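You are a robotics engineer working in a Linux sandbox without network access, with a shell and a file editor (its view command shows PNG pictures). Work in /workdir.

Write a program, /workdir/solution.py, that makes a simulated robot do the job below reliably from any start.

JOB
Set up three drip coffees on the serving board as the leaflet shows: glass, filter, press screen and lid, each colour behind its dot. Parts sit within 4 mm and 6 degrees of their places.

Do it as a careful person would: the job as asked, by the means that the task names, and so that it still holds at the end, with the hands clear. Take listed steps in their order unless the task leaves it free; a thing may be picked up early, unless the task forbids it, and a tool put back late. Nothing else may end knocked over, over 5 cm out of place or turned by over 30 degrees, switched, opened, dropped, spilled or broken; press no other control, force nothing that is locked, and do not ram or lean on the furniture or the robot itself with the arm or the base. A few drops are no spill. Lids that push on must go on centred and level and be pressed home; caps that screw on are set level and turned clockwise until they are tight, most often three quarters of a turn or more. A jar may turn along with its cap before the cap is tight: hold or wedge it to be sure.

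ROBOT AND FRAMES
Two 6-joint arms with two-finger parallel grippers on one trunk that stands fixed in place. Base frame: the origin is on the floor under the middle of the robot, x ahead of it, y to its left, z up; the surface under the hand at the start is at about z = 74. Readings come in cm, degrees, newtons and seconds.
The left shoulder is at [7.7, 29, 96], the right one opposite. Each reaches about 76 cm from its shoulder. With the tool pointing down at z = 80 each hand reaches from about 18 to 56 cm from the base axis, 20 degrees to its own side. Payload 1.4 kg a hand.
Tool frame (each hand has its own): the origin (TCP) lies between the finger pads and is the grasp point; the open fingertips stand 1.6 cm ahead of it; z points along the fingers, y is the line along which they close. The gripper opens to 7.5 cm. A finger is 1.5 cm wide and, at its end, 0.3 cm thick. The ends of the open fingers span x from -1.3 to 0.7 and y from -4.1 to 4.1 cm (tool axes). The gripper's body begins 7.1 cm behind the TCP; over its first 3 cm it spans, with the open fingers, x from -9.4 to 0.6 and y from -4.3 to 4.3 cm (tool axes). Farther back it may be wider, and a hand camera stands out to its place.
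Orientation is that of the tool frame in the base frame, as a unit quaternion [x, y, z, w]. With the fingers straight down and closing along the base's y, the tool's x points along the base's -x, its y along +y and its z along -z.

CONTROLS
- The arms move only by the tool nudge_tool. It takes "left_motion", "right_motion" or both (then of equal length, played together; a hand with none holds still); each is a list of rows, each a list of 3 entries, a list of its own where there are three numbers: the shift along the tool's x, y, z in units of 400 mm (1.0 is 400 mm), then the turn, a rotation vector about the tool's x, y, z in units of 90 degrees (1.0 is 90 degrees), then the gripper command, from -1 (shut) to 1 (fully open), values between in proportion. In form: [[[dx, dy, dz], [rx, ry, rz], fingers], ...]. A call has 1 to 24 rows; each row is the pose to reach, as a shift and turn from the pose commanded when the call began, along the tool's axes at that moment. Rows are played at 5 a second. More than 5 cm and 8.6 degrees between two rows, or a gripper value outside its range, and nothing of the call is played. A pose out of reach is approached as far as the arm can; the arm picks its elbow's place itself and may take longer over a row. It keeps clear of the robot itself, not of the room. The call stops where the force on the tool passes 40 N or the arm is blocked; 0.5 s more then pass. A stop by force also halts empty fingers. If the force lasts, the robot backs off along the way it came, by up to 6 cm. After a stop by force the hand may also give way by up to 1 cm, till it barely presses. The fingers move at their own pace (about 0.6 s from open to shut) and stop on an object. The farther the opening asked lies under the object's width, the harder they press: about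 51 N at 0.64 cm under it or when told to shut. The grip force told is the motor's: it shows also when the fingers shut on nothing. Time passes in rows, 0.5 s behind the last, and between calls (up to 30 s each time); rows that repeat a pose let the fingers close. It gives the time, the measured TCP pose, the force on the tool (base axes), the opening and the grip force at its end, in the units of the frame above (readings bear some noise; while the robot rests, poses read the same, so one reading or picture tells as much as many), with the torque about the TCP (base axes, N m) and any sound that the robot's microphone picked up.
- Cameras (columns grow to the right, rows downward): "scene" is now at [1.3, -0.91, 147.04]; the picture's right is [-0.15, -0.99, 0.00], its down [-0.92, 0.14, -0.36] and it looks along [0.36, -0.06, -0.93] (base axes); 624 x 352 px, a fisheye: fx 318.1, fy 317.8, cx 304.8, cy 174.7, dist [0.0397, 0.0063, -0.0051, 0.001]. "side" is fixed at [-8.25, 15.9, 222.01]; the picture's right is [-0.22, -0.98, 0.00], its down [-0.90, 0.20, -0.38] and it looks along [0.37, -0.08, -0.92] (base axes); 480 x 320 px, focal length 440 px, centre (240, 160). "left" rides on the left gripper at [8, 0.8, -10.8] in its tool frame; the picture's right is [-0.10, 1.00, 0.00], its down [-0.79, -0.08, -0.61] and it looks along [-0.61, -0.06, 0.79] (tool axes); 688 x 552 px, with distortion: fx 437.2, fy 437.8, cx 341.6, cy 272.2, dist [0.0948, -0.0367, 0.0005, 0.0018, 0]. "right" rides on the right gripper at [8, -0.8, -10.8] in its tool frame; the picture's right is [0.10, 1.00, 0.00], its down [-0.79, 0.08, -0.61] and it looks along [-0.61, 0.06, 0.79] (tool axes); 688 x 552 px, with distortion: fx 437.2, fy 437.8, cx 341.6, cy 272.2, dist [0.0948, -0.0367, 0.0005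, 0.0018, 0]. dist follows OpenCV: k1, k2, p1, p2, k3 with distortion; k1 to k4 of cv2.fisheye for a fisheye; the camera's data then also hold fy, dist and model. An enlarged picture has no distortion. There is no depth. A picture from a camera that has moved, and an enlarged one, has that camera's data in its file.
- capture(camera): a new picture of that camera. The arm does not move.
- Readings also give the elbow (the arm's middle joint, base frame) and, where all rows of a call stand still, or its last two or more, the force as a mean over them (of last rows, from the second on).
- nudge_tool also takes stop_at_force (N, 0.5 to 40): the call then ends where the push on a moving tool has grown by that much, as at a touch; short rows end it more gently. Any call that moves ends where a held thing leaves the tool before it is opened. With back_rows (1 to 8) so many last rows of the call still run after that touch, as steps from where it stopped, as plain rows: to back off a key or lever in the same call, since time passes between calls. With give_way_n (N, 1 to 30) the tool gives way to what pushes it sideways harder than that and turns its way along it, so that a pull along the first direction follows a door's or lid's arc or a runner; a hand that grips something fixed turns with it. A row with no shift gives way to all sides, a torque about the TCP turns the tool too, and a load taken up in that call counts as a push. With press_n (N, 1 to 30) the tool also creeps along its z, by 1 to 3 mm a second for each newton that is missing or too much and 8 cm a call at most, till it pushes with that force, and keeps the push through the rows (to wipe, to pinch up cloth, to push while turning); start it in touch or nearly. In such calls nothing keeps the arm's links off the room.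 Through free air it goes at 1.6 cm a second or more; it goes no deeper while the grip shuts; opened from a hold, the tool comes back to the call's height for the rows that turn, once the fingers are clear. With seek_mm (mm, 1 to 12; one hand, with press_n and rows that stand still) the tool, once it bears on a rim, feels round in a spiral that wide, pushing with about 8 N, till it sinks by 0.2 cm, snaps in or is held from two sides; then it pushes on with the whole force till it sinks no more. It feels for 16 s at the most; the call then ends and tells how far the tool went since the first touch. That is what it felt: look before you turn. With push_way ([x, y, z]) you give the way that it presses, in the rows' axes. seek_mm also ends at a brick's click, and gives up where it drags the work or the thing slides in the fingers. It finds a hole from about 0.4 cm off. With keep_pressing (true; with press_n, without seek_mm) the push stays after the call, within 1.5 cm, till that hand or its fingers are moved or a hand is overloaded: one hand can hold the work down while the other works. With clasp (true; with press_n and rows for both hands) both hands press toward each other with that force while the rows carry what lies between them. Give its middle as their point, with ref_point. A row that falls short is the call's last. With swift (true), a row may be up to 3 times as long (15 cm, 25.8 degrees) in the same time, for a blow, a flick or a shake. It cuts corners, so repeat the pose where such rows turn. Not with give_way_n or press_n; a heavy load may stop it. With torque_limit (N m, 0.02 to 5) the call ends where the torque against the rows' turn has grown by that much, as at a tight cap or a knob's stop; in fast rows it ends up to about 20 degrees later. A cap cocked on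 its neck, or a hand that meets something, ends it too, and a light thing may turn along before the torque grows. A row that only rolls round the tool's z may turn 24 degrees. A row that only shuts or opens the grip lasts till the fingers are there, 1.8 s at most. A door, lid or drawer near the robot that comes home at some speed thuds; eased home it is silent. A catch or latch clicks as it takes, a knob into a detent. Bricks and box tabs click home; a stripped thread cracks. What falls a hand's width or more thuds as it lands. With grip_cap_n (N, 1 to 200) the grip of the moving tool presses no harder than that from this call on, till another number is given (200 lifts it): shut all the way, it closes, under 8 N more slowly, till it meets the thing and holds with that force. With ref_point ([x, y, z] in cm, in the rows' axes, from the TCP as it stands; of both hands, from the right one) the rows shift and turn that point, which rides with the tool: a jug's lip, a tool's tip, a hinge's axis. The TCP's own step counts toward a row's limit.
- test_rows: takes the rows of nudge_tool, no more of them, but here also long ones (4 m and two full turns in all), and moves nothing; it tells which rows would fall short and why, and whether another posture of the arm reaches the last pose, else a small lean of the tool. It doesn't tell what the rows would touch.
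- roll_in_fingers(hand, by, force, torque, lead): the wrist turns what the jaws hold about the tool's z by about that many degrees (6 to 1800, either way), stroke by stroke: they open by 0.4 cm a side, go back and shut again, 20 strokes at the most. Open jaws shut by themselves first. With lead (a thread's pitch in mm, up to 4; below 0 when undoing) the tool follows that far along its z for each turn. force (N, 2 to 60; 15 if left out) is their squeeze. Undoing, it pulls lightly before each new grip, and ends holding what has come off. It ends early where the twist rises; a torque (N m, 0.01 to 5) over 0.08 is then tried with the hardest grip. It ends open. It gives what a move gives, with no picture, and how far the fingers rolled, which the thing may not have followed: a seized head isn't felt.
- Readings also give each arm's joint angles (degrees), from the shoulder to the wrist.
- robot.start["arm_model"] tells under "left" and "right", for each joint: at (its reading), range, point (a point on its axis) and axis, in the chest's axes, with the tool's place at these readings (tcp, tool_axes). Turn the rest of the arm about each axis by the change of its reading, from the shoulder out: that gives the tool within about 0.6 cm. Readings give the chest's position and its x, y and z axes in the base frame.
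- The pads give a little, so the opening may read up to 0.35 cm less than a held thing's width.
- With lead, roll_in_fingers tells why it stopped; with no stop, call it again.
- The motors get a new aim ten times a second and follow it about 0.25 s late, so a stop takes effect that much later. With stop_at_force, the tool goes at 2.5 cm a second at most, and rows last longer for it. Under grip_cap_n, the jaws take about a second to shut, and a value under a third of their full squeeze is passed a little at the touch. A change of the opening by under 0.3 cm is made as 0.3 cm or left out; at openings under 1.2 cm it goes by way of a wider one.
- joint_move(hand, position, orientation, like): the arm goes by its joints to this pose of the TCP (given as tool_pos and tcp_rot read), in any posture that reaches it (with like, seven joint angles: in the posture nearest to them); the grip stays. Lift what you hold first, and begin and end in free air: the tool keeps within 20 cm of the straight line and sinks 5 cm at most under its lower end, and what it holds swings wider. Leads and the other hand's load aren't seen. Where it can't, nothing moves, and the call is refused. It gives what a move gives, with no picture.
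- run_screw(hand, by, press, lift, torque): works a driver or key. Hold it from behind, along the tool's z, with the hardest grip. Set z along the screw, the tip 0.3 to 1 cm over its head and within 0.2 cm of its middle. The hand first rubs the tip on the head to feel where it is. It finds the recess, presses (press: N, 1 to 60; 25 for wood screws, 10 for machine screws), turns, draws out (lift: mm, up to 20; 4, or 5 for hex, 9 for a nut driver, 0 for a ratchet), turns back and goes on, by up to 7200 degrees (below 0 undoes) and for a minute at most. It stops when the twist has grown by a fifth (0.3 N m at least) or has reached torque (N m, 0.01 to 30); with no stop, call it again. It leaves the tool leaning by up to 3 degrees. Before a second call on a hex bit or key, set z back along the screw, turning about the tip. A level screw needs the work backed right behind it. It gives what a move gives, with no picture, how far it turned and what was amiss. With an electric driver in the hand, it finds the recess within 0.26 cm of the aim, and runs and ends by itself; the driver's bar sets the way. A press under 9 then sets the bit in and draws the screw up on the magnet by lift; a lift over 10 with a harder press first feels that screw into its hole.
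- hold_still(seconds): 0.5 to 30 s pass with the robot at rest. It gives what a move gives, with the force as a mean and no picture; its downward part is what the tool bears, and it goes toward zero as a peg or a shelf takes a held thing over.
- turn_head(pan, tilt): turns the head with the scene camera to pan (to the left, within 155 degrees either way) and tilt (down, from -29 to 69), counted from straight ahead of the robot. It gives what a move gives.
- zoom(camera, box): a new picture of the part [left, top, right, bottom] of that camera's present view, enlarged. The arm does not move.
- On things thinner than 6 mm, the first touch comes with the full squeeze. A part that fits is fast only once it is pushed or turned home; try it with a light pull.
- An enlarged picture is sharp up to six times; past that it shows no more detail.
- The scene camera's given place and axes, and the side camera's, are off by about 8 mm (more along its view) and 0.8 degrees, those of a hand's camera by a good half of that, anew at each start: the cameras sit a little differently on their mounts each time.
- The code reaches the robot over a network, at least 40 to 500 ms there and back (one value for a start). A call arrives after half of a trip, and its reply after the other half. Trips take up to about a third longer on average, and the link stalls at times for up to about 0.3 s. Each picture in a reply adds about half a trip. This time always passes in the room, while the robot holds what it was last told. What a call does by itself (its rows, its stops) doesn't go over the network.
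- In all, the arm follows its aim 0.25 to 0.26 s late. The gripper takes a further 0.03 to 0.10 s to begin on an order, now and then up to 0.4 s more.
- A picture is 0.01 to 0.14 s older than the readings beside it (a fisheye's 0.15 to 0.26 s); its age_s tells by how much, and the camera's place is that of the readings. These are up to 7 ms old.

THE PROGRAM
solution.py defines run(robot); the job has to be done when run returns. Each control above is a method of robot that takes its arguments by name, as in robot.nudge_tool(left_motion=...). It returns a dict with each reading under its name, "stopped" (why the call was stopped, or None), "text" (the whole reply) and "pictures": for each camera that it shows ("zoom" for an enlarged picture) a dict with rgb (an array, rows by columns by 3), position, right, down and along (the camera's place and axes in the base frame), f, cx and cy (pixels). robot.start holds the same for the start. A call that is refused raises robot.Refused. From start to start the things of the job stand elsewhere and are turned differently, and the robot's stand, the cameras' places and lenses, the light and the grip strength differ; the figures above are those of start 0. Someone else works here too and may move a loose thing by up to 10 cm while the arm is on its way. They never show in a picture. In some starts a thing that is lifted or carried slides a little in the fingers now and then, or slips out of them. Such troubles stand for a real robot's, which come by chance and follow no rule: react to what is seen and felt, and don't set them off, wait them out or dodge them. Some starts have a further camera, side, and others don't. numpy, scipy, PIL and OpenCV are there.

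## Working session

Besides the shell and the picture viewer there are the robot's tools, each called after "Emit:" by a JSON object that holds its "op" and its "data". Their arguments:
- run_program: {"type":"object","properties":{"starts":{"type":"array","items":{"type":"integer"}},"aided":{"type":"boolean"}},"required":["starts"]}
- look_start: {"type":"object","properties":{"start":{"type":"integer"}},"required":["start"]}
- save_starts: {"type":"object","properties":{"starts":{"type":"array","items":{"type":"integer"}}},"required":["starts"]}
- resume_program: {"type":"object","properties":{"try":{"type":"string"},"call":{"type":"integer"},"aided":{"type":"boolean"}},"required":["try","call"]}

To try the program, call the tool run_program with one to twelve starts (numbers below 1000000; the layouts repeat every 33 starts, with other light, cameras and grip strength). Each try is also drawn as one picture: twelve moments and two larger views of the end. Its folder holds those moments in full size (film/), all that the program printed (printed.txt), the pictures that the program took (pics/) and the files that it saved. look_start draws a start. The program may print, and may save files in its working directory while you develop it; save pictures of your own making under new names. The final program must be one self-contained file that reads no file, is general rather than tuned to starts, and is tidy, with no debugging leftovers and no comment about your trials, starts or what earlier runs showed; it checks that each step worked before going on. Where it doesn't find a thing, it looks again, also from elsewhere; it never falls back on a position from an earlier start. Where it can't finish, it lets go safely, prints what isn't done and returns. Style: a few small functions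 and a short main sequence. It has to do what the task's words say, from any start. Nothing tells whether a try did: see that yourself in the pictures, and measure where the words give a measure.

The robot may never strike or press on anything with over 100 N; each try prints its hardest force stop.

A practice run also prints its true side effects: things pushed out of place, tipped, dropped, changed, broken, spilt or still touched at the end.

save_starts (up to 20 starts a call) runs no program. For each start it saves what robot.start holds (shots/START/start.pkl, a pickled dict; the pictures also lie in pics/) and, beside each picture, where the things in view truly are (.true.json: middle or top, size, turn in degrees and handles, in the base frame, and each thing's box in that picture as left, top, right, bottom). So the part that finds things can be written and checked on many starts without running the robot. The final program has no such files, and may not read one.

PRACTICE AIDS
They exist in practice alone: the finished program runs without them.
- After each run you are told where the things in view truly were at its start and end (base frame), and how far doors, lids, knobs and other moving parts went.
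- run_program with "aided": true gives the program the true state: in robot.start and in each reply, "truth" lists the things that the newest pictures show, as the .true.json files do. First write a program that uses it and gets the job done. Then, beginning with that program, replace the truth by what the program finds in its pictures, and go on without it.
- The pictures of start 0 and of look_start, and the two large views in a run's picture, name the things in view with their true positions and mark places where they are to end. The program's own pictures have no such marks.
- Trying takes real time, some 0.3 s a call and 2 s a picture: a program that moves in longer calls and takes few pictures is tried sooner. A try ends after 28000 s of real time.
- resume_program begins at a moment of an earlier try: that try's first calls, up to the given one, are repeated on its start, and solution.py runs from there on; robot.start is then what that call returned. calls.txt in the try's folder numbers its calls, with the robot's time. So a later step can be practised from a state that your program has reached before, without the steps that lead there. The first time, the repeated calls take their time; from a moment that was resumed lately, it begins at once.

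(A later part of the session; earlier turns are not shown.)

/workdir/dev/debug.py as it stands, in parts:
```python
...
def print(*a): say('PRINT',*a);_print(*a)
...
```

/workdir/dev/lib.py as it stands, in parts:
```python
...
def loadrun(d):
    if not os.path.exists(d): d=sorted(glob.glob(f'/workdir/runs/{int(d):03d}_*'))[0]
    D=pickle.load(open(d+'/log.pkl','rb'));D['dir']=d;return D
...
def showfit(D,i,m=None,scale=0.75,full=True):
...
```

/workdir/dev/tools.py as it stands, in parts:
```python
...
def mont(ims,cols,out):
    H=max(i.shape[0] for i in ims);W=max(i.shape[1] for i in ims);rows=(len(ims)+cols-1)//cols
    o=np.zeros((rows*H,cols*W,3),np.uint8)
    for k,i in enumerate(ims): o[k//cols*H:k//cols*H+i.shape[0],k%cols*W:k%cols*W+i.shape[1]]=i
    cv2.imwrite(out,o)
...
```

View /workdir/tmp/m.png

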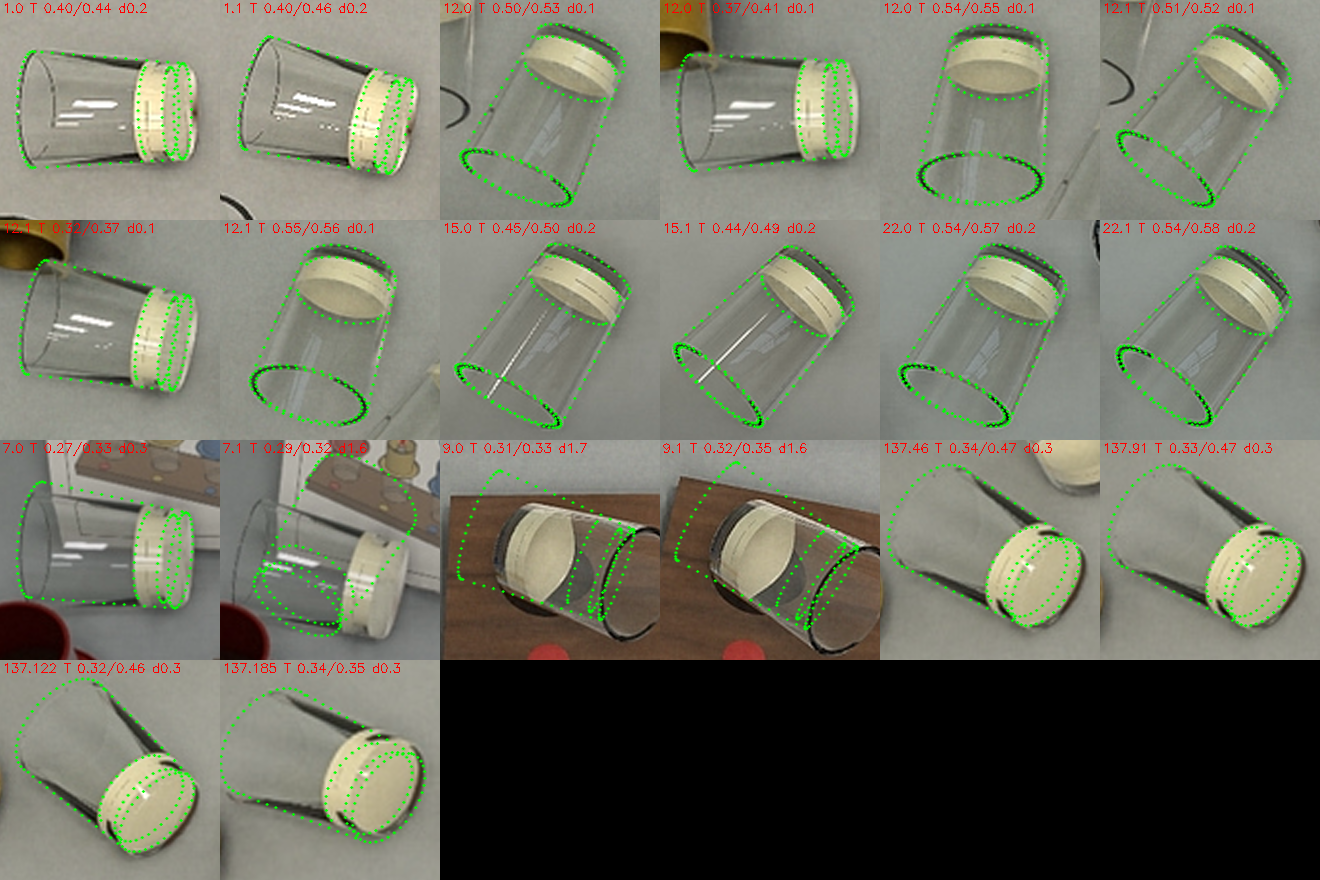

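```bash
cd /workdir; cat > tmp/f4.py <<'E'
exec(open('/workdir/dev/lib.py').read())
ims=[];H=[]
for d in sorted(glob.glob('runs/03[5-9]_*')+glob.glob('runs/04[0-4]_*'))+['runs/050_start137']:
    if not os.path.exists(d+'/log.pkl'): continue
    D=loadrun(d)
    for i,f in enumerate(D['fits']):
        if f['things'][0][0]=='glass' and len(f['things'][0])>3 and f['things'][0][3] and f['who']=='sight':
            ims.append(showfit(D,i,full=False));H.append((d,i));print(d,i,round(f['match'][1],2),f['a'])
pickle.dump(H,open('tmp/f4.pkl','wb'))
mont([cv2.resize(i,(270,270),interpolation=cv2.INTER_AREA) for i in ims],5,'/workdir/tmp/m.png')
E
python3 tmp/f4.py
```

```text
runs/040_start4 96 0.53 (3.5, 2.0, 6.0)
runs/040_start4 137 0.52 (3.5, 2.0, 6.0)
runs/040_start4 138 0.62 (0.6, 0.6, 1.2)
runs/041_start6 94 0.39 (3.5, 2.0, 6.0)
runs/041_start6 95 0.46 (0.6, 0.6, 1.2)
runs/042_start10 95 0.59 (3.5, 2.0, 6.0)
runs/042_start10 96 0.58 (0.6, 0.6, 1.2)
runs/043_start11 96 0.45 (3.5, 2.0, 6.0)
runs/043_start11 97 0.42 (0.6, 0.6, 1.2)
runs/043_start11 138 0.48 (3.5, 2.0, 6.0)
runs/043_start11 139 0.5 (0.6, 0.6, 1.2)
runs/050_start137 259 0.41 (3.5, 2.0, 6.0)
runs/050_start137 260 0.34 (0.6, 0.6, 1.2)
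```

View /workdir/tmp/m.png

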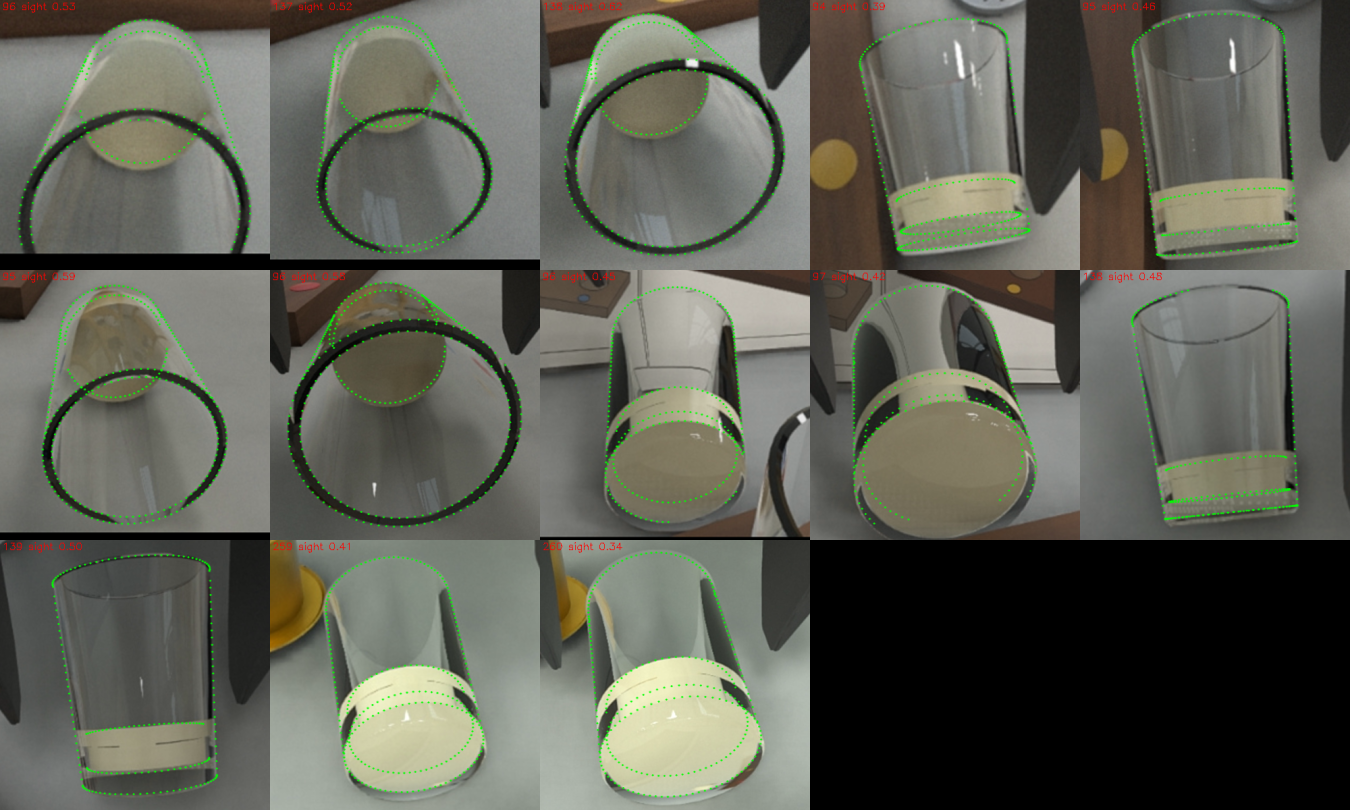

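```bash
cd /workdir; ls; wc -l src/*.py; cat src/10_shapes.py; cat src/20_vision.py
```

```text
build.sh
dev
pics
runs
shots
solution.py
src
start0
tmp
  228 src/10_shapes.py
  234 src/20_vision.py
  173 src/30_survey.py
  155 src/40_arm.py
  149 src/50_plan.py
  180 src/60_hands.py
  209 src/70_job.py
 1328 total
"""Set up three drip coffees: glasses, filters, press screens and lids, in the leaflet's order.

All parts are round, so they are found by matching the outlines of their known shapes to the
edges in a picture. The head camera lays out the table and checks every step; the hand cameras
steer each grasp and each placing. Lengths are in cm, angles in degrees, poses are 4 x 4.
"""
from collections import namedtuple
from contextlib import suppress
from dataclasses import dataclass, replace
from functools import cached_property
from itertools import compress, islice, product

import cv2
import numpy as np
from numpy.linalg import inv, norm
from scipy.spatial.transform import Rotation


class Setback(Exception):
    """A step went wrong in a way that a fresh look at the table may mend."""


# ---------------------------------------------------------------- shapes

TABLE, LEAFLET_CLEAR = 74.0, 59.0
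UP = np.array([0.0, 0.0, 1.0])
HUES = {"red": 0.0, "yellow": 45.0, "blue": 218.0}
ORDER, COLOURED, KNOBBED = ("glass", "filter", "screen", "lid"), ("filter", "lid"), ("screen", "lid")

# hull: (radius, height) from the foot up.
# rings: (radius, height, side, half); side 1 is darker inside, -1 darker outside, 0 either;
#        half 1 shows only toward the viewer, -1 only against the background, 0 all round.
# walls: (radius, height, radius, height, side) of the stretches whose silhouette shows.
# leans: those at which it comes to rest when fallen; under: further rings that show then.
Shape = namedtuple("Shape", "hull rings walls leans under")
SHAPES = {
    "glass": Shape(
        [(2.2, 0), (2.4, 0.2), (2.9, 7.5)],
        [(2.9, 7.5, 1, 0), (2.62, 7.5, -1, 0), (2.4, 0.2, 0, 1)],
        [(2.41, 0.3, 2.88, 7.2, 0)],
        [86], [(2.2, 0.8, 0, 1), (2.2, 1.95, 0, -1)]),
    "filter": Shape(
        [(2.1, 0), (2.37, 0.25), (2.37, 0.59), (3.6, 0.6), (3.9, 0.8), (3.81, 0.9), (2.67, 0.91), (2.67, 5.45),
         (2.76, 5.55), (2.76, 5.8)],
        [(2.54, 5.8, 1, 0), (2.76, 5.77, 0, -1), (3.9, 0.8, 0, 0), (3.81, 0.9, 0, 0)],
        [(2.67, 1.2, 2.67, 5.4, 0)],
        [103], [(2.37, 0.25, 0, 0)]),
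    "screen": Shape(
        [(2.1, 0), (2.3, 0.12), (2.3, 0.6), (0.3, 0.61), (0.3, 1.8), (0.68, 2.0), (0.68, 3.1), (0.6, 3.2)],
        [(2.32, 0.6, 0, 0), (2.16, 0.6, 0, 0), (2.3, 0.12, 0, 1), (0.6, 3.2, 0, -1)],
        [(0.3, 0.7, 0.3, 1.8, 0), (0.68, 2.0, 0.68, 3.1, 0)],
        [123], []),
    "lid": Shape(
        [(2.15, 0), (2.33, 0.2), (2.33, 0.6), (2.88, 0.61), (2.9, 0.83), (2.0, 1.1), (0.55, 1.3),
         (0.72, 1.65), (0.72, 2.7), (0.65, 2.8)],
        [(2.9, 0.83, 0, 0), (2.88, 0.61, 0, 1), (0.66, 2.8, 1, -1)],
        [(0.72, 1.65, 0.72, 2.7, 1)],
        [139, 180], [(2.33, 0.2, 0, 0), (2.1, 0, 0, 0)]),
}
COFFEE, MILK = 2.4, 2.0
BOARD_HALF, BOARD_TOP = np.array([6.0, 15.75]), 2.2
RECESSES = [(1.0, 10.5), (1.0, 0.0), (1.0, -10.5)]
RECESS_RADIUS, DOT_RADIUS, DOT_X = 2.61, 1.05, -4.25

# Silhouette of one finger in the tool frame, y counted outward from its pad.
FINGER = np.array([
    (0.63, 2.40, -5.2), (0.63, 1.90, -3.8), (0.64, 1.35, -2.5), (0.65, 0.93, -1.5),
    (0.65, 0.66, -0.5), (0.66, 0.49, 0.5), (0.66, 0.31, 1.45), (0.6, 0.29, 1.6), (0.6, 0.04, 1.6),
    (-0.49, 0.0, 1.3), (-1.52, 0.02, 0.3), (-2.59, 0.06, -1.0), (-4.27, 0.10, -2.5)])


def pose_of(place=(0, 0, 0), axes=np.eye(3)):
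    pose = np.eye(4)
    pose[:3, :3], pose[:3, 3] = axes, place
    return pose


def turn(vector):
    return Rotation.from_rotvec(vector, degrees=True).as_matrix()


def spin_of(pose):
    return Rotation.from_matrix(pose[:3, :3]).as_rotvec(degrees=True)


def about(pivot, axes, shift=0.0):
    """The motion that turns about a point and then shifts."""
    return pose_of(pivot - axes @ pivot + shift, axes)


def apply(pose, points):
    return np.asarray(points, float) @ pose[:3, :3].T + pose[:3, 3]


def unit(vectors):
    return vectors / (norm(vectors, axis=-1, keepdims=True) + 1e-9)


def lean_between(a, b):
    """The turn, as a rotation vector, that brings the upright axis of pose a onto that of pose b."""
    axis = np.cross(a[:3, 2], b[:3, 2])
    return unit(axis) * np.degrees(np.arctan2(norm(axis), a[:3, 2] @ b[:3, 2]))


def bearing(vector):
    return np.degrees(np.arctan2(vector[1], vector[0]))


def ring(radius, height, side=0, middle=(0, 0), toward=0.0, span=360):
    """Edge samples of a level arc, as rows of point, tangent and dark side."""
    count = max(6, int(radius * span / 12))
    angle = np.radians(toward + span * ((np.arange(count) + 0.5) / count - 0.5))
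    cos, sin, one = np.cos(angle), np.sin(angle), np.ones(count)
    return np.c_[middle[0] + radius * cos, middle[1] + radius * sin, height * one,
                 -sin, cos, 0 * one, side * one]


def line(start, end, side=0):
    """Edge samples of a straight edge; side 1 is darker on its left."""
    way = np.subtract(end, start)
    count = max(2, int(norm(way) / 0.25))
    points = start + ((np.arange(count) + 0.5) / count)[:, None] * way
    return np.c_[points, np.tile([*unit(way), side], (count, 1))]


def round_edges(shape, eye, fallen):
    toward = bearing(eye)
    edges = [ring(r, z, side, toward=toward + 180 * (half < 0), span=170 if half else 360) if eye[2] > z
             else ring(r, z, -side, toward=toward, span=170 if half < 0 else 360)
             for r, z, side, half in shape.rings + (shape.under if fallen else [])]
    for r0, z0, r1, z1, side in shape.walls:
        level = r0 + (r1 - r0) * (eye[2] - z0) / (z1 - z0)
        graze = np.arccos(np.clip(level / norm(eye[:2]), -1, 1))
        for sign in (1, -1):
            angle = np.radians(toward) + sign * graze
            out = np.array([np.cos(angle), np.sin(angle), 0])
            edges.append(line(r0 * out + z0 * UP, r1 * out + z1 * UP, side * sign))
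    return edges


def board_edges(eye):
    corners = [np.r_[BOARD_HALF * s, BOARD_TOP] for s in ((-1, -1), (1, -1), (1, 1), (-1, 1))]
    edges = [line(a, b, int(np.cross(b - a, eye - a)[2] > 0))
             for a, b in zip(corners, corners[1:] + corners[:1])]
    for x, y in RECESSES:
        edges += [ring(RECESS_RADIUS, BOARD_TOP, 1, (x, y)), ring(DOT_RADIUS, BOARD_TOP, 0, (DOT_X, y))]
    return edges


def board_hides(points, eye, margin):
    """Which points lie under the board's top and do not show through a recess."""
    depth = BOARD_TOP - points[:, 2:]
    through = points[:, :2] + (eye - points)[:, :2] * depth / (eye[2] - points[:, 2:])
    walled = norm(through[:, None] - RECESSES, axis=2).min(1) > RECESS_RADIUS - margin
    return (depth[:, 0] > 0.1) & (abs(through) < BOARD_HALF + margin).all(1) & walled


def finger_outlines(gap):
    return [(FINGER + [0, gap / 2, 0]) * [1, sign, 1] for sign in (1, -1)]


@dataclass(eq=False)
class Thing:
    """A part, the board or a pair of open fingers; a part's origin is the middle of its foot."""
    kind: str
    pose: np.ndarray
    colour: str = ""
    fallen: bool = False

    @property
    def place(self):
        return self.pose[:3, 3]

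    @property
    def size(self):
        """Radius and height of a part."""
        return np.max(SHAPES[self.kind].hull, axis=0)

    @property
    def middle(self):
        return apply(self.pose, self.size[1] / 2 * UP)

    @property
    def span(self):
        """Heights of a part's lowest and highest point."""
        radii, heights = np.transpose(SHAPES[self.kind].hull)
        axis, rim = self.place[2] + heights * self.pose[2, 2], radii * norm(self.pose[2, :2])
        return (axis - rim).min(), (axis + rim).max()

    @property
    def lean(self):
        return np.degrees(np.arctan2(norm(self.pose[:2, 2]), self.pose[2, 2]))

    def moved(self, motion):
        return replace(self, pose=motion @ self.pose)

    def edges(self, eye):
        eye = apply(inv(self.pose), eye)
        if self.kind == "board":
            edges = board_edges(eye)
        elif self.kind == "fingers":
            edges = [line(a, b, side) for outline, side in zip(finger_outlines(7.5), (1, -1))
                     for a, b in zip(outline, outline[1:])]
        else:
            edges = round_edges(SHAPES[self.kind], eye, self.fallen)
        edges = np.vstack(edges)
        return np.c_[apply(self.pose, edges[:, :3]), edges[:, 3:6] @ self.pose[:3, :3].T, edges[:, 6]]

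    def hides(self, points, eye, margin):
        """Which points this thing, grown by the margin, hides from the eye."""
        points, eye = apply(inv(self.pose), points), apply(inv(self.pose), eye)
        hidden = np.zeros(len(points), bool)
        if self.kind not in SHAPES:
            return board_hides(points, eye, margin) if self.kind == "board" else hidden
        rays, middle = unit(eye - points), UP * self.size[1] / 2
        near = norm(np.cross(middle - points, rays), axis=1) < 5.5
        points, rays = points[near], rays[near]
        lengths = ((middle - points) * rays).sum(1)[:, None] + np.arange(-5, 5, 0.15)
        path = points[:, None] + np.clip(lengths, 0.1, norm(eye - points, axis=1)[:, None])[..., None] * rays[:, None]
        radii, heights = np.transpose(SHAPES[self.kind].hull)
        out = np.hypot(path[..., 0], path[..., 1])
        solid = out < np.interp(path[..., 2], heights, radii + margin, 0, 0)
        if self.kind == "filter":
            solid &= (out > 2.4) | (path[..., 2] < COFFEE)
        elif self.kind == "glass" and self.fallen:
            solid &= points[:, 2:] > MILK
        hidden[near] = solid.any(1)
        return hidden

# ---------------------------------------------------------------- matching outlines to pictures

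# share of the outline that lies on edges; merit is that less a toll for an unlikely motion
Match = namedtuple("Match", "motion share merit")


def camera_pose(picture):
    axes = np.transpose([picture["right"], picture["down"], picture["along"]])
    return pose_of(picture["position"], Rotation.from_matrix(axes).as_matrix())


def to_pixels(picture, points):
    """Pixels of points given in the camera's own frame."""
    depth = np.maximum(points[..., 2], 1e-3)
    x, y = points[..., 0] / depth, points[..., 1] / depth
    r2 = x * x + y * y + 1e-12
    if picture.get("model") == "fisheye":
        angle = np.arctan(np.sqrt(r2))
        gain = angle * np.polyval([*picture["dist"][::-1], 1], angle ** 2) / np.sqrt(r2)
        x, y = x * gain, y * gain
    elif "dist" in picture:
        k1, k2, p1, p2, k3 = picture["dist"]
        gain = np.polyval([k3, k2, k1, 1], np.minimum(r2, 1.5))
        x, y = (x * gain + 2 * p1 * x * y + p2 * (r2 + 2 * x * x),
                y * gain + 2 * p2 * x * y + p1 * (r2 + 2 * y * y))
    return np.stack([x * picture["f"] + picture["cx"],
                     y * picture.get("fy", picture["f"]) + picture["cy"]], -1)


def sample(image, pixels):
    pixels = pixels.astype(np.float32)
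    return cv2.remap(image, pixels[..., 0], pixels[..., 1], cv2.INTER_LINEAR, borderMode=cv2.BORDER_REPLICATE)


class View:
    """A picture, the pose of its camera, and the pixels that the gripper leaves free."""

    def __init__(self, picture, pose):
        self.picture, self.pose = picture, pose
        self.image = cv2.GaussianBlur(picture["rgb"].astype(np.float32), (0, 0), 0.8)
        self.free = np.pad(np.ones(np.subtract(self.image.shape[:2], 6), np.uint8), 3)

    @property
    def eye(self):
        return self.pose[:3, 3]

    def pixels(self, points):
        return to_pixels(self.picture, apply(inv(self.pose), points))

    def scale(self, point):
        """Pixels per cm at a point."""
        return self.picture["f"] / max(apply(inv(self.pose), point)[2], 1.0)

    def shows(self, points):
        return sample(self.free, self.pixels(points)[None])[0] > 0 if len(points) else np.zeros(0, bool)

    def outline(self, things, others=()):
        """The edge samples of the things that lie in the picture and that no thing hides."""
        found = []
        for thing in things:
            edges = thing.edges(self.eye)
            edges = edges[self.shows(edges[:, :3])]
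            for other in (*things, *others):
                edges = edges[~other.hides(edges[:, :3], self.eye, -0.04 if other is thing else 0.12)]
            found.append(edges)
        return np.vstack(found)

    def trace(self, edges):
        """Pixels of edge samples, and the unit normals that point to their left."""
        pixels = self.pixels(edges[:, :3])
        along = unit(self.pixels(edges[:, :3] + 0.01 * edges[:, 3:6]) - pixels)
        return pixels, along[:, ::-1] * [1, -1]

    @cached_property
    def edge_maps(self):
        """Edge evidence at half size for 16 directions: darker that way, then either way."""
        small = cv2.pyrDown(self.image)
        level = cv2.GaussianBlur(small.mean(2), (0, 0), 3)[..., None] + 40
        gx, gy = (cv2.Sobel(small, -1, *d) / level for d in ((1, 0), (0, 1)))
        maps = np.zeros((32, *small.shape[:2]), np.float32)
        for k, angle in enumerate(np.arange(16) * np.pi / 8):
            across = gx * np.float32(np.cos(angle)) + gy * np.float32(np.sin(angle))
            slant = norm(gy * np.float32(np.cos(angle)) - gx * np.float32(np.sin(angle)), axis=2)
            for index, step in ((k, -across.sum(2) / 3 ** 0.5), (k + 16, norm(across, axis=2))):
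                step = np.maximum(step - slant, 0)
                maps[index] = cv2.dilate(step / (step + 0.5), np.ones((3, 3)))
        maps[:, self.free[::2, ::2] == 0] = 0.15
        return maps

    def best_shifts(self, edges, reach):
        """Scores and pixel shifts of the best overlays of the edges within reach pixels, well apart."""
        pixels, normals = self.trace(edges)
        normals = normals * np.where(edges[:, 6:] < 0, -1, 1)
        kinds = np.round(np.arctan2(normals[:, 1], normals[:, 0]) * 8 / np.pi).astype(int) % 16
        half = int(reach / 2) + 1
        _, height, width = self.edge_maps.shape
        total = np.full((2 * half + 1, 2 * half + 1), 0.15 * len(edges), np.float32)
        for kind, (x, y) in zip(kinds + 16 * (edges[:, 6] == 0), np.round(pixels / 2).astype(int) - half):
            x0, y0, x1, y1 = max(x, 0), max(y, 0), min(x + len(total), width), min(y + len(total), height)
            if x0 < x1 and y0 < y1:
                total[y0 - y:y1 - y, x0 - x:x1 - x] += self.edge_maps[kind, y0:y1, x0:x1] - 0.15
        total += cv2.blur(total, (2, 2))
        while True:
            _, score, _, at = cv2.minMaxLoc(total)
            yield score / 2 / max(len(edges), 1), 2.0 * (np.array(at) - half)
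            cv2.circle(total, at, 12, 0, -1)

    def best_shift(self, edges, reach):
        return next(self.best_shifts(edges, reach))

    def nearest_edges(self, edges, reach):
        """For each sample: pixels along its normal to the likeliest edge, and that edge's contrast."""
        pixels, normals = self.trace(edges)
        offsets = np.arange(-reach - 1.5, reach + 1.6, 0.5)
        lines = pixels[:, None] + offsets[:, None] * normals[:, None]
        along = normals[:, None, ::-1] * [1, -1]
        profile = sum(sample(self.image, lines + k * along) for k in (-1.5, 0, 1.5)) / 3
        step = (profile[:, :-4] - profile[:, 4:]) / (profile.mean((1, 2))[:, None, None] + 40)
        side = edges[:, 6:]
        step = np.where(side == 0, norm(step, axis=2), side * step.sum(2) / 3 ** 0.5)
        before, middle, after, offsets = step[:, :-2], step[:, 1:-1], step[:, 2:], offsets[3:-3]
        peaks = np.where((middle > before) & (middle >= after), np.maximum(middle, 0), 0)
        best = np.arange(len(edges)), (np.sqrt(peaks) * np.exp(-(offsets / reach) ** 2)).argmax(1)
        fine = 0.25 * (before - after) / np.minimum(before - 2 * middle + after, -1e-6)
        return offsets[best[1]] + np.clip(fine[best], -0.5, 0.5), peaks[best]

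    def even_share(self, edges):
        """The share of an outline that lies on edges, among its stretches of the worst direction."""
        if len(edges) < 12:
            return 0.0
        (offsets, contrast), (_, normals) = self.nearest_edges(edges, 1.5), self.trace(edges)
        hits = contrast / (contrast + 0.05) * np.exp(-offsets ** 2)
        return np.linalg.eigvals(np.linalg.pinv(normals.T @ normals) @ (normals.T * hits @ normals)).real.min()

    def is_grey(self, points):
        rgb = np.median(sample(self.image, self.pixels(points)[None])[0], axis=0)
        return rgb.min() > max(0.65 * rgb.max(), 18)

    def colour_at(self, points):
        """Name of the colour that most of the points show, or "" if there is none."""
        rgb = sample(self.image, self.pixels(points)[None])
        hue, saturation, _ = cv2.cvtColor(rgb, cv2.COLOR_RGB2HSV)[0].T
        shares = {name: np.mean((abs((hue - at + 180) % 360 - 180) < 20) & (saturation > 0.4))
                  for name, at in HUES.items()}
        name = max(shares, key=shares.get)
        return name if shares[name] > 0.5 else ""


def moved_edges(edges, motion):
    return np.c_[apply(motion, edges[:, :3]), edges[:, 3:6] @ motion[:3, :3].T, edges[:, 6]]


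def refine(view, outline, motion, spread, reaches):
    """Move an outline as one body, from a first motion on, till it lies on the picture's edges.

    spread tells how far off it may be: cm along x, y, z and degrees about them.
    """
    if len(outline) < 12:
        return Match(motion, 0.0, 0.0)
    origin = outline[:, :3].mean(0)
    for reach in reaches:
        edges = moved_edges(outline, motion)
        offsets, contrast = view.nearest_edges(edges, reach)
        pixels, normals = view.trace(edges)
        slopes = ((view.pixels(edges[:, :3] + 0.01 * np.eye(3)[:, None]) - pixels) * normals).sum(2).T / 0.01
        pivot = apply(motion, origin)
        slopes = np.c_[slopes, np.radians(np.cross(edges[:, :3] - pivot, slopes))]
        gone = np.r_[pivot - origin, spin_of(motion)]
        prior, step = 1 / np.square(spread), np.zeros(6)
        for _ in range(6):
            weights = contrast / (contrast + 0.1) / (1 + ((offsets - slopes @ step) / (reach / 3)) ** 2)
            step = np.linalg.solve(slopes.T * weights @ slopes + np.diag(prior),
                                   slopes.T * weights @ offsets - prior * gone)
        motion = about(pivot, turn(step[3:]), step[:3]) @ motion
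    share = np.mean(contrast / (contrast + 0.05) * np.exp(-(offsets - slopes @ step) ** 2))
    return Match(motion, share, share - 0.015 * prior @ (gone + step) ** 2)


def best_match(view, things, others, motions, spread, reaches):
    """The best fit from several first motions, the first of which decides what is in sight."""
    outline = view.outline([thing.moved(motions[0]) for thing in things], others)
    outline = moved_edges(outline, inv(motions[0]))
    return max((refine(view, outline, motion, spread, reaches) for motion in motions), key=lambda match: match.merit)


def first_guesses(view, edges, reach, depth, lean):
    """Motions that lay the edges roughly over the picture's, the best first, and few at any one spot."""
    middle = np.median(edges[:, :3], axis=0)
    ray, scale = unit(middle - view.eye), view.scale(middle)
    level, guesses, chosen = unit(np.cross(ray, UP)), [], []
    for far, pitch, roll in product(steps(depth, 0.5), steps(lean, 3.0), steps(min(lean, 6.0), 4.0)):
        motion = about(middle, turn(pitch * level + roll * ray), far * ray)
        overlays = view.best_shifts(moved_edges(edges[::len(edges) // 200 + 1], motion), reach * scale)
        for score, shift in islice(overlays, max(int(reach), 1)):
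            aim = middle + view.pose[:3, :2] @ shift / scale
            swing = turn(np.degrees(np.cross(ray, unit(aim - view.eye))))
            guesses.append((score, aim, about(view.eye, swing) @ motion))
    for _, aim, motion in sorted(guesses, key=lambda guess: -guess[0]):
        if len(chosen) < 16 and sum(norm(aim - other) < 2 for other, _ in chosen) < 8:
            chosen.append((aim, motion))
    return [motion for _, motion in chosen]


def locate(view, things, others=(), reach=2.0, depth=1.5, lean=4.0, spread=None):
    """Search for the things around where they are thought to be, then refine the best guesses.

    They may be reach cm off across the view, depth cm along it, and lean by lean degrees.
    """
    edges = view.outline(things, others)
    if len(edges) < 12:
        return Match(np.eye(4), 0.0, 0.0)
    yaw = lean if things[-1].kind == "board" or things[-1].lean > 15 else 0.2
    spread = spread or [max(reach, depth)] * 3 + [lean, lean, yaw]
    starts = first_guesses(view, edges, reach, depth, lean) + [np.eye(4)]
    match = best_match(view, things, others, starts, spread, (5, 3, 2))
    middle = np.median(edges[:, :3], axis=0)
    ray = unit(middle - view.eye)
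    level = unit(np.cross(ray, UP))
    down = 3 * np.cross(ray, level) / view.scale(middle)
    for _ in range(3):
        pivot, last = apply(match.motion, middle), match
        hops = [about(pivot, turn(pitch * min(lean, 2.0) * level), far * ray + drop * down)
                for far, pitch, drop in product((0, -0.4, 0.4), (0, -1, 1), (0, -1, 1)) if abs(pitch) + abs(drop) < 2]
        match = best_match(view, things, others, [hop @ match.motion for hop in hops], spread, (3, 2, 1.5))
        if match.merit < last.merit + 0.02:
            break
    return best_match(view, things, others, [match.motion], spread, (2, 1.5, 1.5))


def steps(limit, step):
    count = int(np.ceil(limit / step - 0.3))
    return step * np.arange(-count, count + 1)
```

```bash
cd /workdir; cat src/00*.py; cat src/30_survey.py; cat tmp/f3.py
```

```text
# ---------------------------------------------------------------- finding things on the table

UPRIGHT, LEANING, FALLEN = [3, 3, 0.02, 0.1, 0.1, 0.1], [3, 3, 0.1, 4, 4, 0.1], [3, 3, 0.05, 0.5, 0.5, 8]
LEAST_SHARE = {"board": 0.48, "filter": 0.42, "glass": 0.46, "lid": 0.55, "screen": 0.42}


def slide_to(view, thing, shift):
    """The motion along the table that moves a thing's picture by so many pixels."""
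    ray = thing.place + view.pose[:3, :2] @ shift / view.scale(thing.place) - view.eye
    return pose_of(view.eye + ray * (thing.place[2] - view.eye[2]) / ray[2] - thing.place)


def board_guesses(view):
    """The likeliest place of the board at each of several distances."""
    for x in (40, 47, 54, 61):
        guesses = []
        for y, yaw in product(range(-18, 19, 9), range(-24, 25, 3)):
            board = Thing("board", pose_of((x, y, TABLE), turn(yaw * UP)))
            score, shift = view.best_shift(board.edges(view.eye)[::6], 5 * view.scale(board.place))
            guesses.append((score, board.moved(slide_to(view, board, shift))))
        yield max(guesses, key=lambda guess: guess[0])[1]


def find_board(view, guesses, load, slack):
    """The board; load stands on it, in its frame, and slack scales its height and lean."""
    fits = []
    for board in guesses:
        match = locate(view, [board], [part.moved(board.pose) for part in load], 1.5, 3 * slack, 2 * slack,
                       spread=[3, 3, 3 * slack, 2 * slack, 2 * slack, 3])
        fits.append((match.share, board.moved(match.motion)))
    share, board = max(fits, key=lambda fit: fit[0])
    if share < LEAST_SHARE["board"]:
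        raise Setback("the board is not found")
    return board


def dot_colours(view, board):
    colours = [view.colour_at(apply(board.pose, ring(0.5, BOARD_TOP, 0, (DOT_X, y))[:, :3])) for _, y in RECESSES]
    if sorted(colours) != sorted(HUES):
        raise Setback("the dots cannot be told apart")
    return colours


def shown_colour(view, part):
    """The colour of a filter's wall or of a lid's top."""
    toward = bearing(apply(inv(part.pose), view.eye))
    spots = (ring(2.7, 3.0, toward=toward, span=100) if part.kind == "filter"
             else ring(2.0, 1.17, toward=toward, span=200))
    return view.colour_at(apply(part.pose, spots[:, :3]))


def shows_knob(view, part):
    return view.is_grey(apply(part.pose, ring(0.3, part.size[1])[:, :3]))


def seen_at(view, part, others):
    """The part as the head sees it in or near its seat, or None."""
    upright = locate(view, [part], others, 0.6, 0.0, 0.0, spread=[0.5, 0.5, 0.01, 0.05, 0.05, 0.05])
    leaning = locate(view, [part], others, 1.2, 0.0, 6.0, spread=[0.5, 0.5, 0.15, 5.0, 5.0, 0.2])
    match = leaning if leaning.merit > upright.merit + 0.05 else upright
    seen = part.moved(match.motion)
    if part.kind in KNOBBED and not shows_knob(view, seen):
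        return None
    fits = match.share > (0.56 if part.kind == "lid" else 0.38)
    return seen if fits and (not part.colour or shown_colour(view, seen) == part.colour) else None


def resting(kind, spot, ground, lean, heading):
    """A part with its middle over a spot, leaning toward a heading."""
    part = Thing(kind, pose_of(axes=turn(heading * UP) @ turn((0, lean, 0))), fallen=lean > 80)
    return part.moved(pose_of(np.r_[spot[:2] - part.middle[:2], ground - part.span[0]]))


def resting_places(kind, board, fallen):
    """A grid of places with the ways in which a part may rest there: upright, on the board's edge or fallen."""
    spots = [np.array([x, y, TABLE]) for x, y in product(range(24, 84, 6), range(-66, 67, 6))]
    spots += [apply(board.pose, (x, y, BOARD_TOP)) for x, y in product((-4, 3), range(-15, 16, 5))]
    if fallen:
        return [[resting(kind, spot, spot[2], *way) for way in product(SHAPES[kind].leans, range(0, 360, 10))]
                for spot in spots if spot[0] < LEAFLET_CLEAR + 4]
    places = [[resting(kind, spot, spot[2], 0, 0)] for spot in spots]
    for out in np.array([(1, 0, 0), (-1, 0, 0), (0, 1, 0), (0, -1, 0)]) if kind in KNOBBED else []:
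        along, heading = np.cross(UP, out), bearing(board.pose[:3, :3] @ out)
        for far in steps(abs(along[:2]) @ BOARD_HALF, 5):
            spot = apply(board.pose, out * (abs(out[:2]) @ BOARD_HALF + 2) + along * far)
            places.append([resting(kind, spot, TABLE, lean, heading) for lean in (32, 44, 56)])
    return places


def rough_places(view, places):
    """For each place the few ways of resting whose outline finds edges near by, moved onto them."""
    for ways in places:
        overlays = [(*view.best_shift(view.outline([part])[::2], 3.8 * view.scale(part.place)), part) for part in ways]
        for score, shift, part in sorted(overlays, key=lambda overlay: -overlay[0])[:3]:
            if score > 0.25:
                yield part.moved(slide_to(view, part, shift))


def candidates(view, places, known):
    """Parts that may rest near these places, with how well each fits."""
    for part in rough_places(view, places):
        _, shift = view.best_shift(view.outline([part], known)[::2], 1.2 * view.scale(part.place))
        starts = [slide_to(view, part, shift + nudge) for nudge in ((0, 0), (0, 3), (0, -3))]
        spread = FALLEN if part.fallen else LEANING if part.lean > 15 else UPRIGHT
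        match = best_match(view, [part], known, starts, spread, (3, 2, 1.5, 1.5))
        part = part.moved(match.motion)
        share = match.share if spread is UPRIGHT else view.even_share(view.outline([part], known))
        if share > (0.35 if part.fallen else LEAST_SHARE[part.kind]):
            part.colour = shown_colour(view, part) if part.kind in COLOURED else ""
            steel = part.kind != "screen" or view.is_grey(apply(part.pose, ring(1.5, 0.3)[:, :3]))
            knob = part.kind != "lid" or part.fallen or shows_knob(view, part)
            if steel and knob and view.shows(part.edges(view.eye)[:, :3]).mean() > 0.7:
                yield share, part, view


def stands_free(part, things, margin):
    """Whether a part keeps a margin from the things; a raised or leaning part has to rest on the board."""
    def keeps_off(thing):
        if thing.kind != "board":
            return norm((thing.middle - part.middle)[:2]) - thing.size[0] > part.size[0] + margin
        past_edge = (abs(apply(inv(thing.pose), part.middle)[:2]) - BOARD_HALF).max()
        if part.span[0] > TABLE + BOARD_TOP / 2:
            return past_edge < 0
        return 0.8 < past_edge < 3.6 if part.lean > 15 and not part.fallen else past_edge > part.size[0] + margin

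    return all(map(keeps_off, things))


def find_parts(views, wanted, known, fallen=False):
    """Those of the wanted (kind, colour) pairs that the views show beside the known things, the board first."""
    wanted, found = list(wanted), []
    for kind in [kind for kind in LEAST_SHARE if kind in dict(wanted)]:
        places, options = resting_places(kind, known[0], fallen), []
        spots = [ways[0].middle for ways in places]
        off_centre = [abs(view.pixels(spots) / view.free.shape[::-1] - 0.5).max(1) for view in views]
        for k, view in enumerate(views):
            best_shown = (np.argmin(off_centre, 0) == k) & (off_centre[k] < 0.5)
            options += candidates(view, compress(places, best_shown), known)
        for _, part, view in sorted(options, key=lambda option: -option[0]):
            if ((kind, part.colour) in wanted and stands_free(part, known + found, -1.2)
                    and len(view.outline([part], known + found)) > 0.5 * len(view.outline([part]))):
                wanted.remove((kind, part.colour))
                found.append(part)
    return found


class Head:
    def __init__(self, robot):
        self.robot, self.mount, self.pan, self.scene = robot, np.eye(4), None, None

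    def views(self, pan, aims, half):
        """Enlarged views round the aims, reaching half pixels of the plain picture to each side."""
        if pan != self.pan:
            self.robot.turn_head(pan=pan, tilt=58)
            self.pan, self.scene = pan, self.robot.capture(camera="scene")["pictures"]["scene"]
        scene = self.scene
        middles = View(scene, camera_pose(scene) @ self.mount).pixels(aims)
        views = []
        for x, y in np.clip(middles, half, np.subtract(scene["rgb"].shape[1::-1], half)).tolist():
            picture = self.robot.zoom(camera="scene", box=[x - half, y - half, x + half, y + half])["pictures"]["zoom"]
            views.append(View(picture, camera_pose(picture) @ self.mount))
        return views

    def level(self, views, board):
        """Correct the camera's pose so that the board lies flat on the table; gives the board."""
        fix = about(views[0].eye, turn(np.degrees(np.cross(board.pose[:3, 2], UP))))
        fix = pose_of(UP * (TABLE - apply(fix, board.place)[2])) @ fix
        self.mount = self.mount @ inv(views[0].pose) @ fix @ views[0].pose
        for view in views:
            view.pose = fix @ view.pose
        return board.moved(fix)
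exec(open('/workdir/dev/lib.py').read())
from multiprocessing import Pool
R=pickle.load(open('/workdir/tmp/f2.pkl','rb'))
if len(sys.argv)>1: exec(open(sys.argv[1]).read())
def cands(view,places,known):
    for part in rough_places(view,places):
        _,shift=view.best_shift(view.outline([part],known)[::2],1.2*view.scale(part.place))
        starts=[slide_to(view,part,shift+n) for n in((0,0),(0,3),(0,-3))]
        m=best_match(view,[part],known,starts,FALLEN,(3,2,1.5,1.5));part=part.moved(m.motion)
        if view.shows(part.edges(view.eye)[:,:3]).mean()>0.7 and stands_free(part,known,-1.2) and len(view.outline([part],known))>0.5*len(view.outline([part])):
            yield view.even_share(view.outline([part],known)),m.share,part,view
def one(r):
    views=[View(*v) for v in r['views']];known=[Thing(*t) for t in r['known']]
    places=resting_places('glass',known[0],True);spots=[w[0].middle for w in places]
    off=[abs(v.pixels(spots)/v.free.shape[::-1]-0.5).max(1) for v in views];C=[]
    for k,v in enumerate(views): C+=cands(v,compress(places,(np.argmin(off,0)==k)&(off[k]<0.5)),known)
    if 'milky' in globals(): C=[c for c in C if milky(c[3],c[2])]
    C.sort(key=lambda c:-c[0]);out=[];ims=[]
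    def im(c,tag):
        v=c[3];i=crop(v.picture['rgb'],*v.pixels(c[2].middle),5.5*v.scale(c[2].middle),220,v.pixels(v.outline([c[2]],known)[:,:3])[::2],False);cv2.putText(i,tag,(2,12),0,0.42,(0,0,255),1);return i
    for t in r['truth']:
        c=[c for c in C if norm((c[2].middle-t)[:2])<2.5][:1]
        out.append('T %.2f/%.2f d%.1f'%(c[0][0],c[0][1],norm((c[0][2].middle-t)[:2])) if c else 'T none')
        if c: ims.append(im(c[0],r['name']+' '+out[-1]))
    c=[c for c in C if all(norm((c[2].middle-t)[:2])>4.6 for t in r['truth'])][:1]
    out.append('F %.2f/%.2f'%c[0][:2]+str(c[0][2].middle.round()) if c else 'F none')
    return r['name']+' '+'; '.join(out),ims
with Pool(2) as P: O=P.map(one,R,1)
print(*[o[0] for o in O],sep='\n');mont([i for o in O for i in o[1]],6,'/workdir/tmp/m.png')cat: 'src/00*.py': No such file or directory
```

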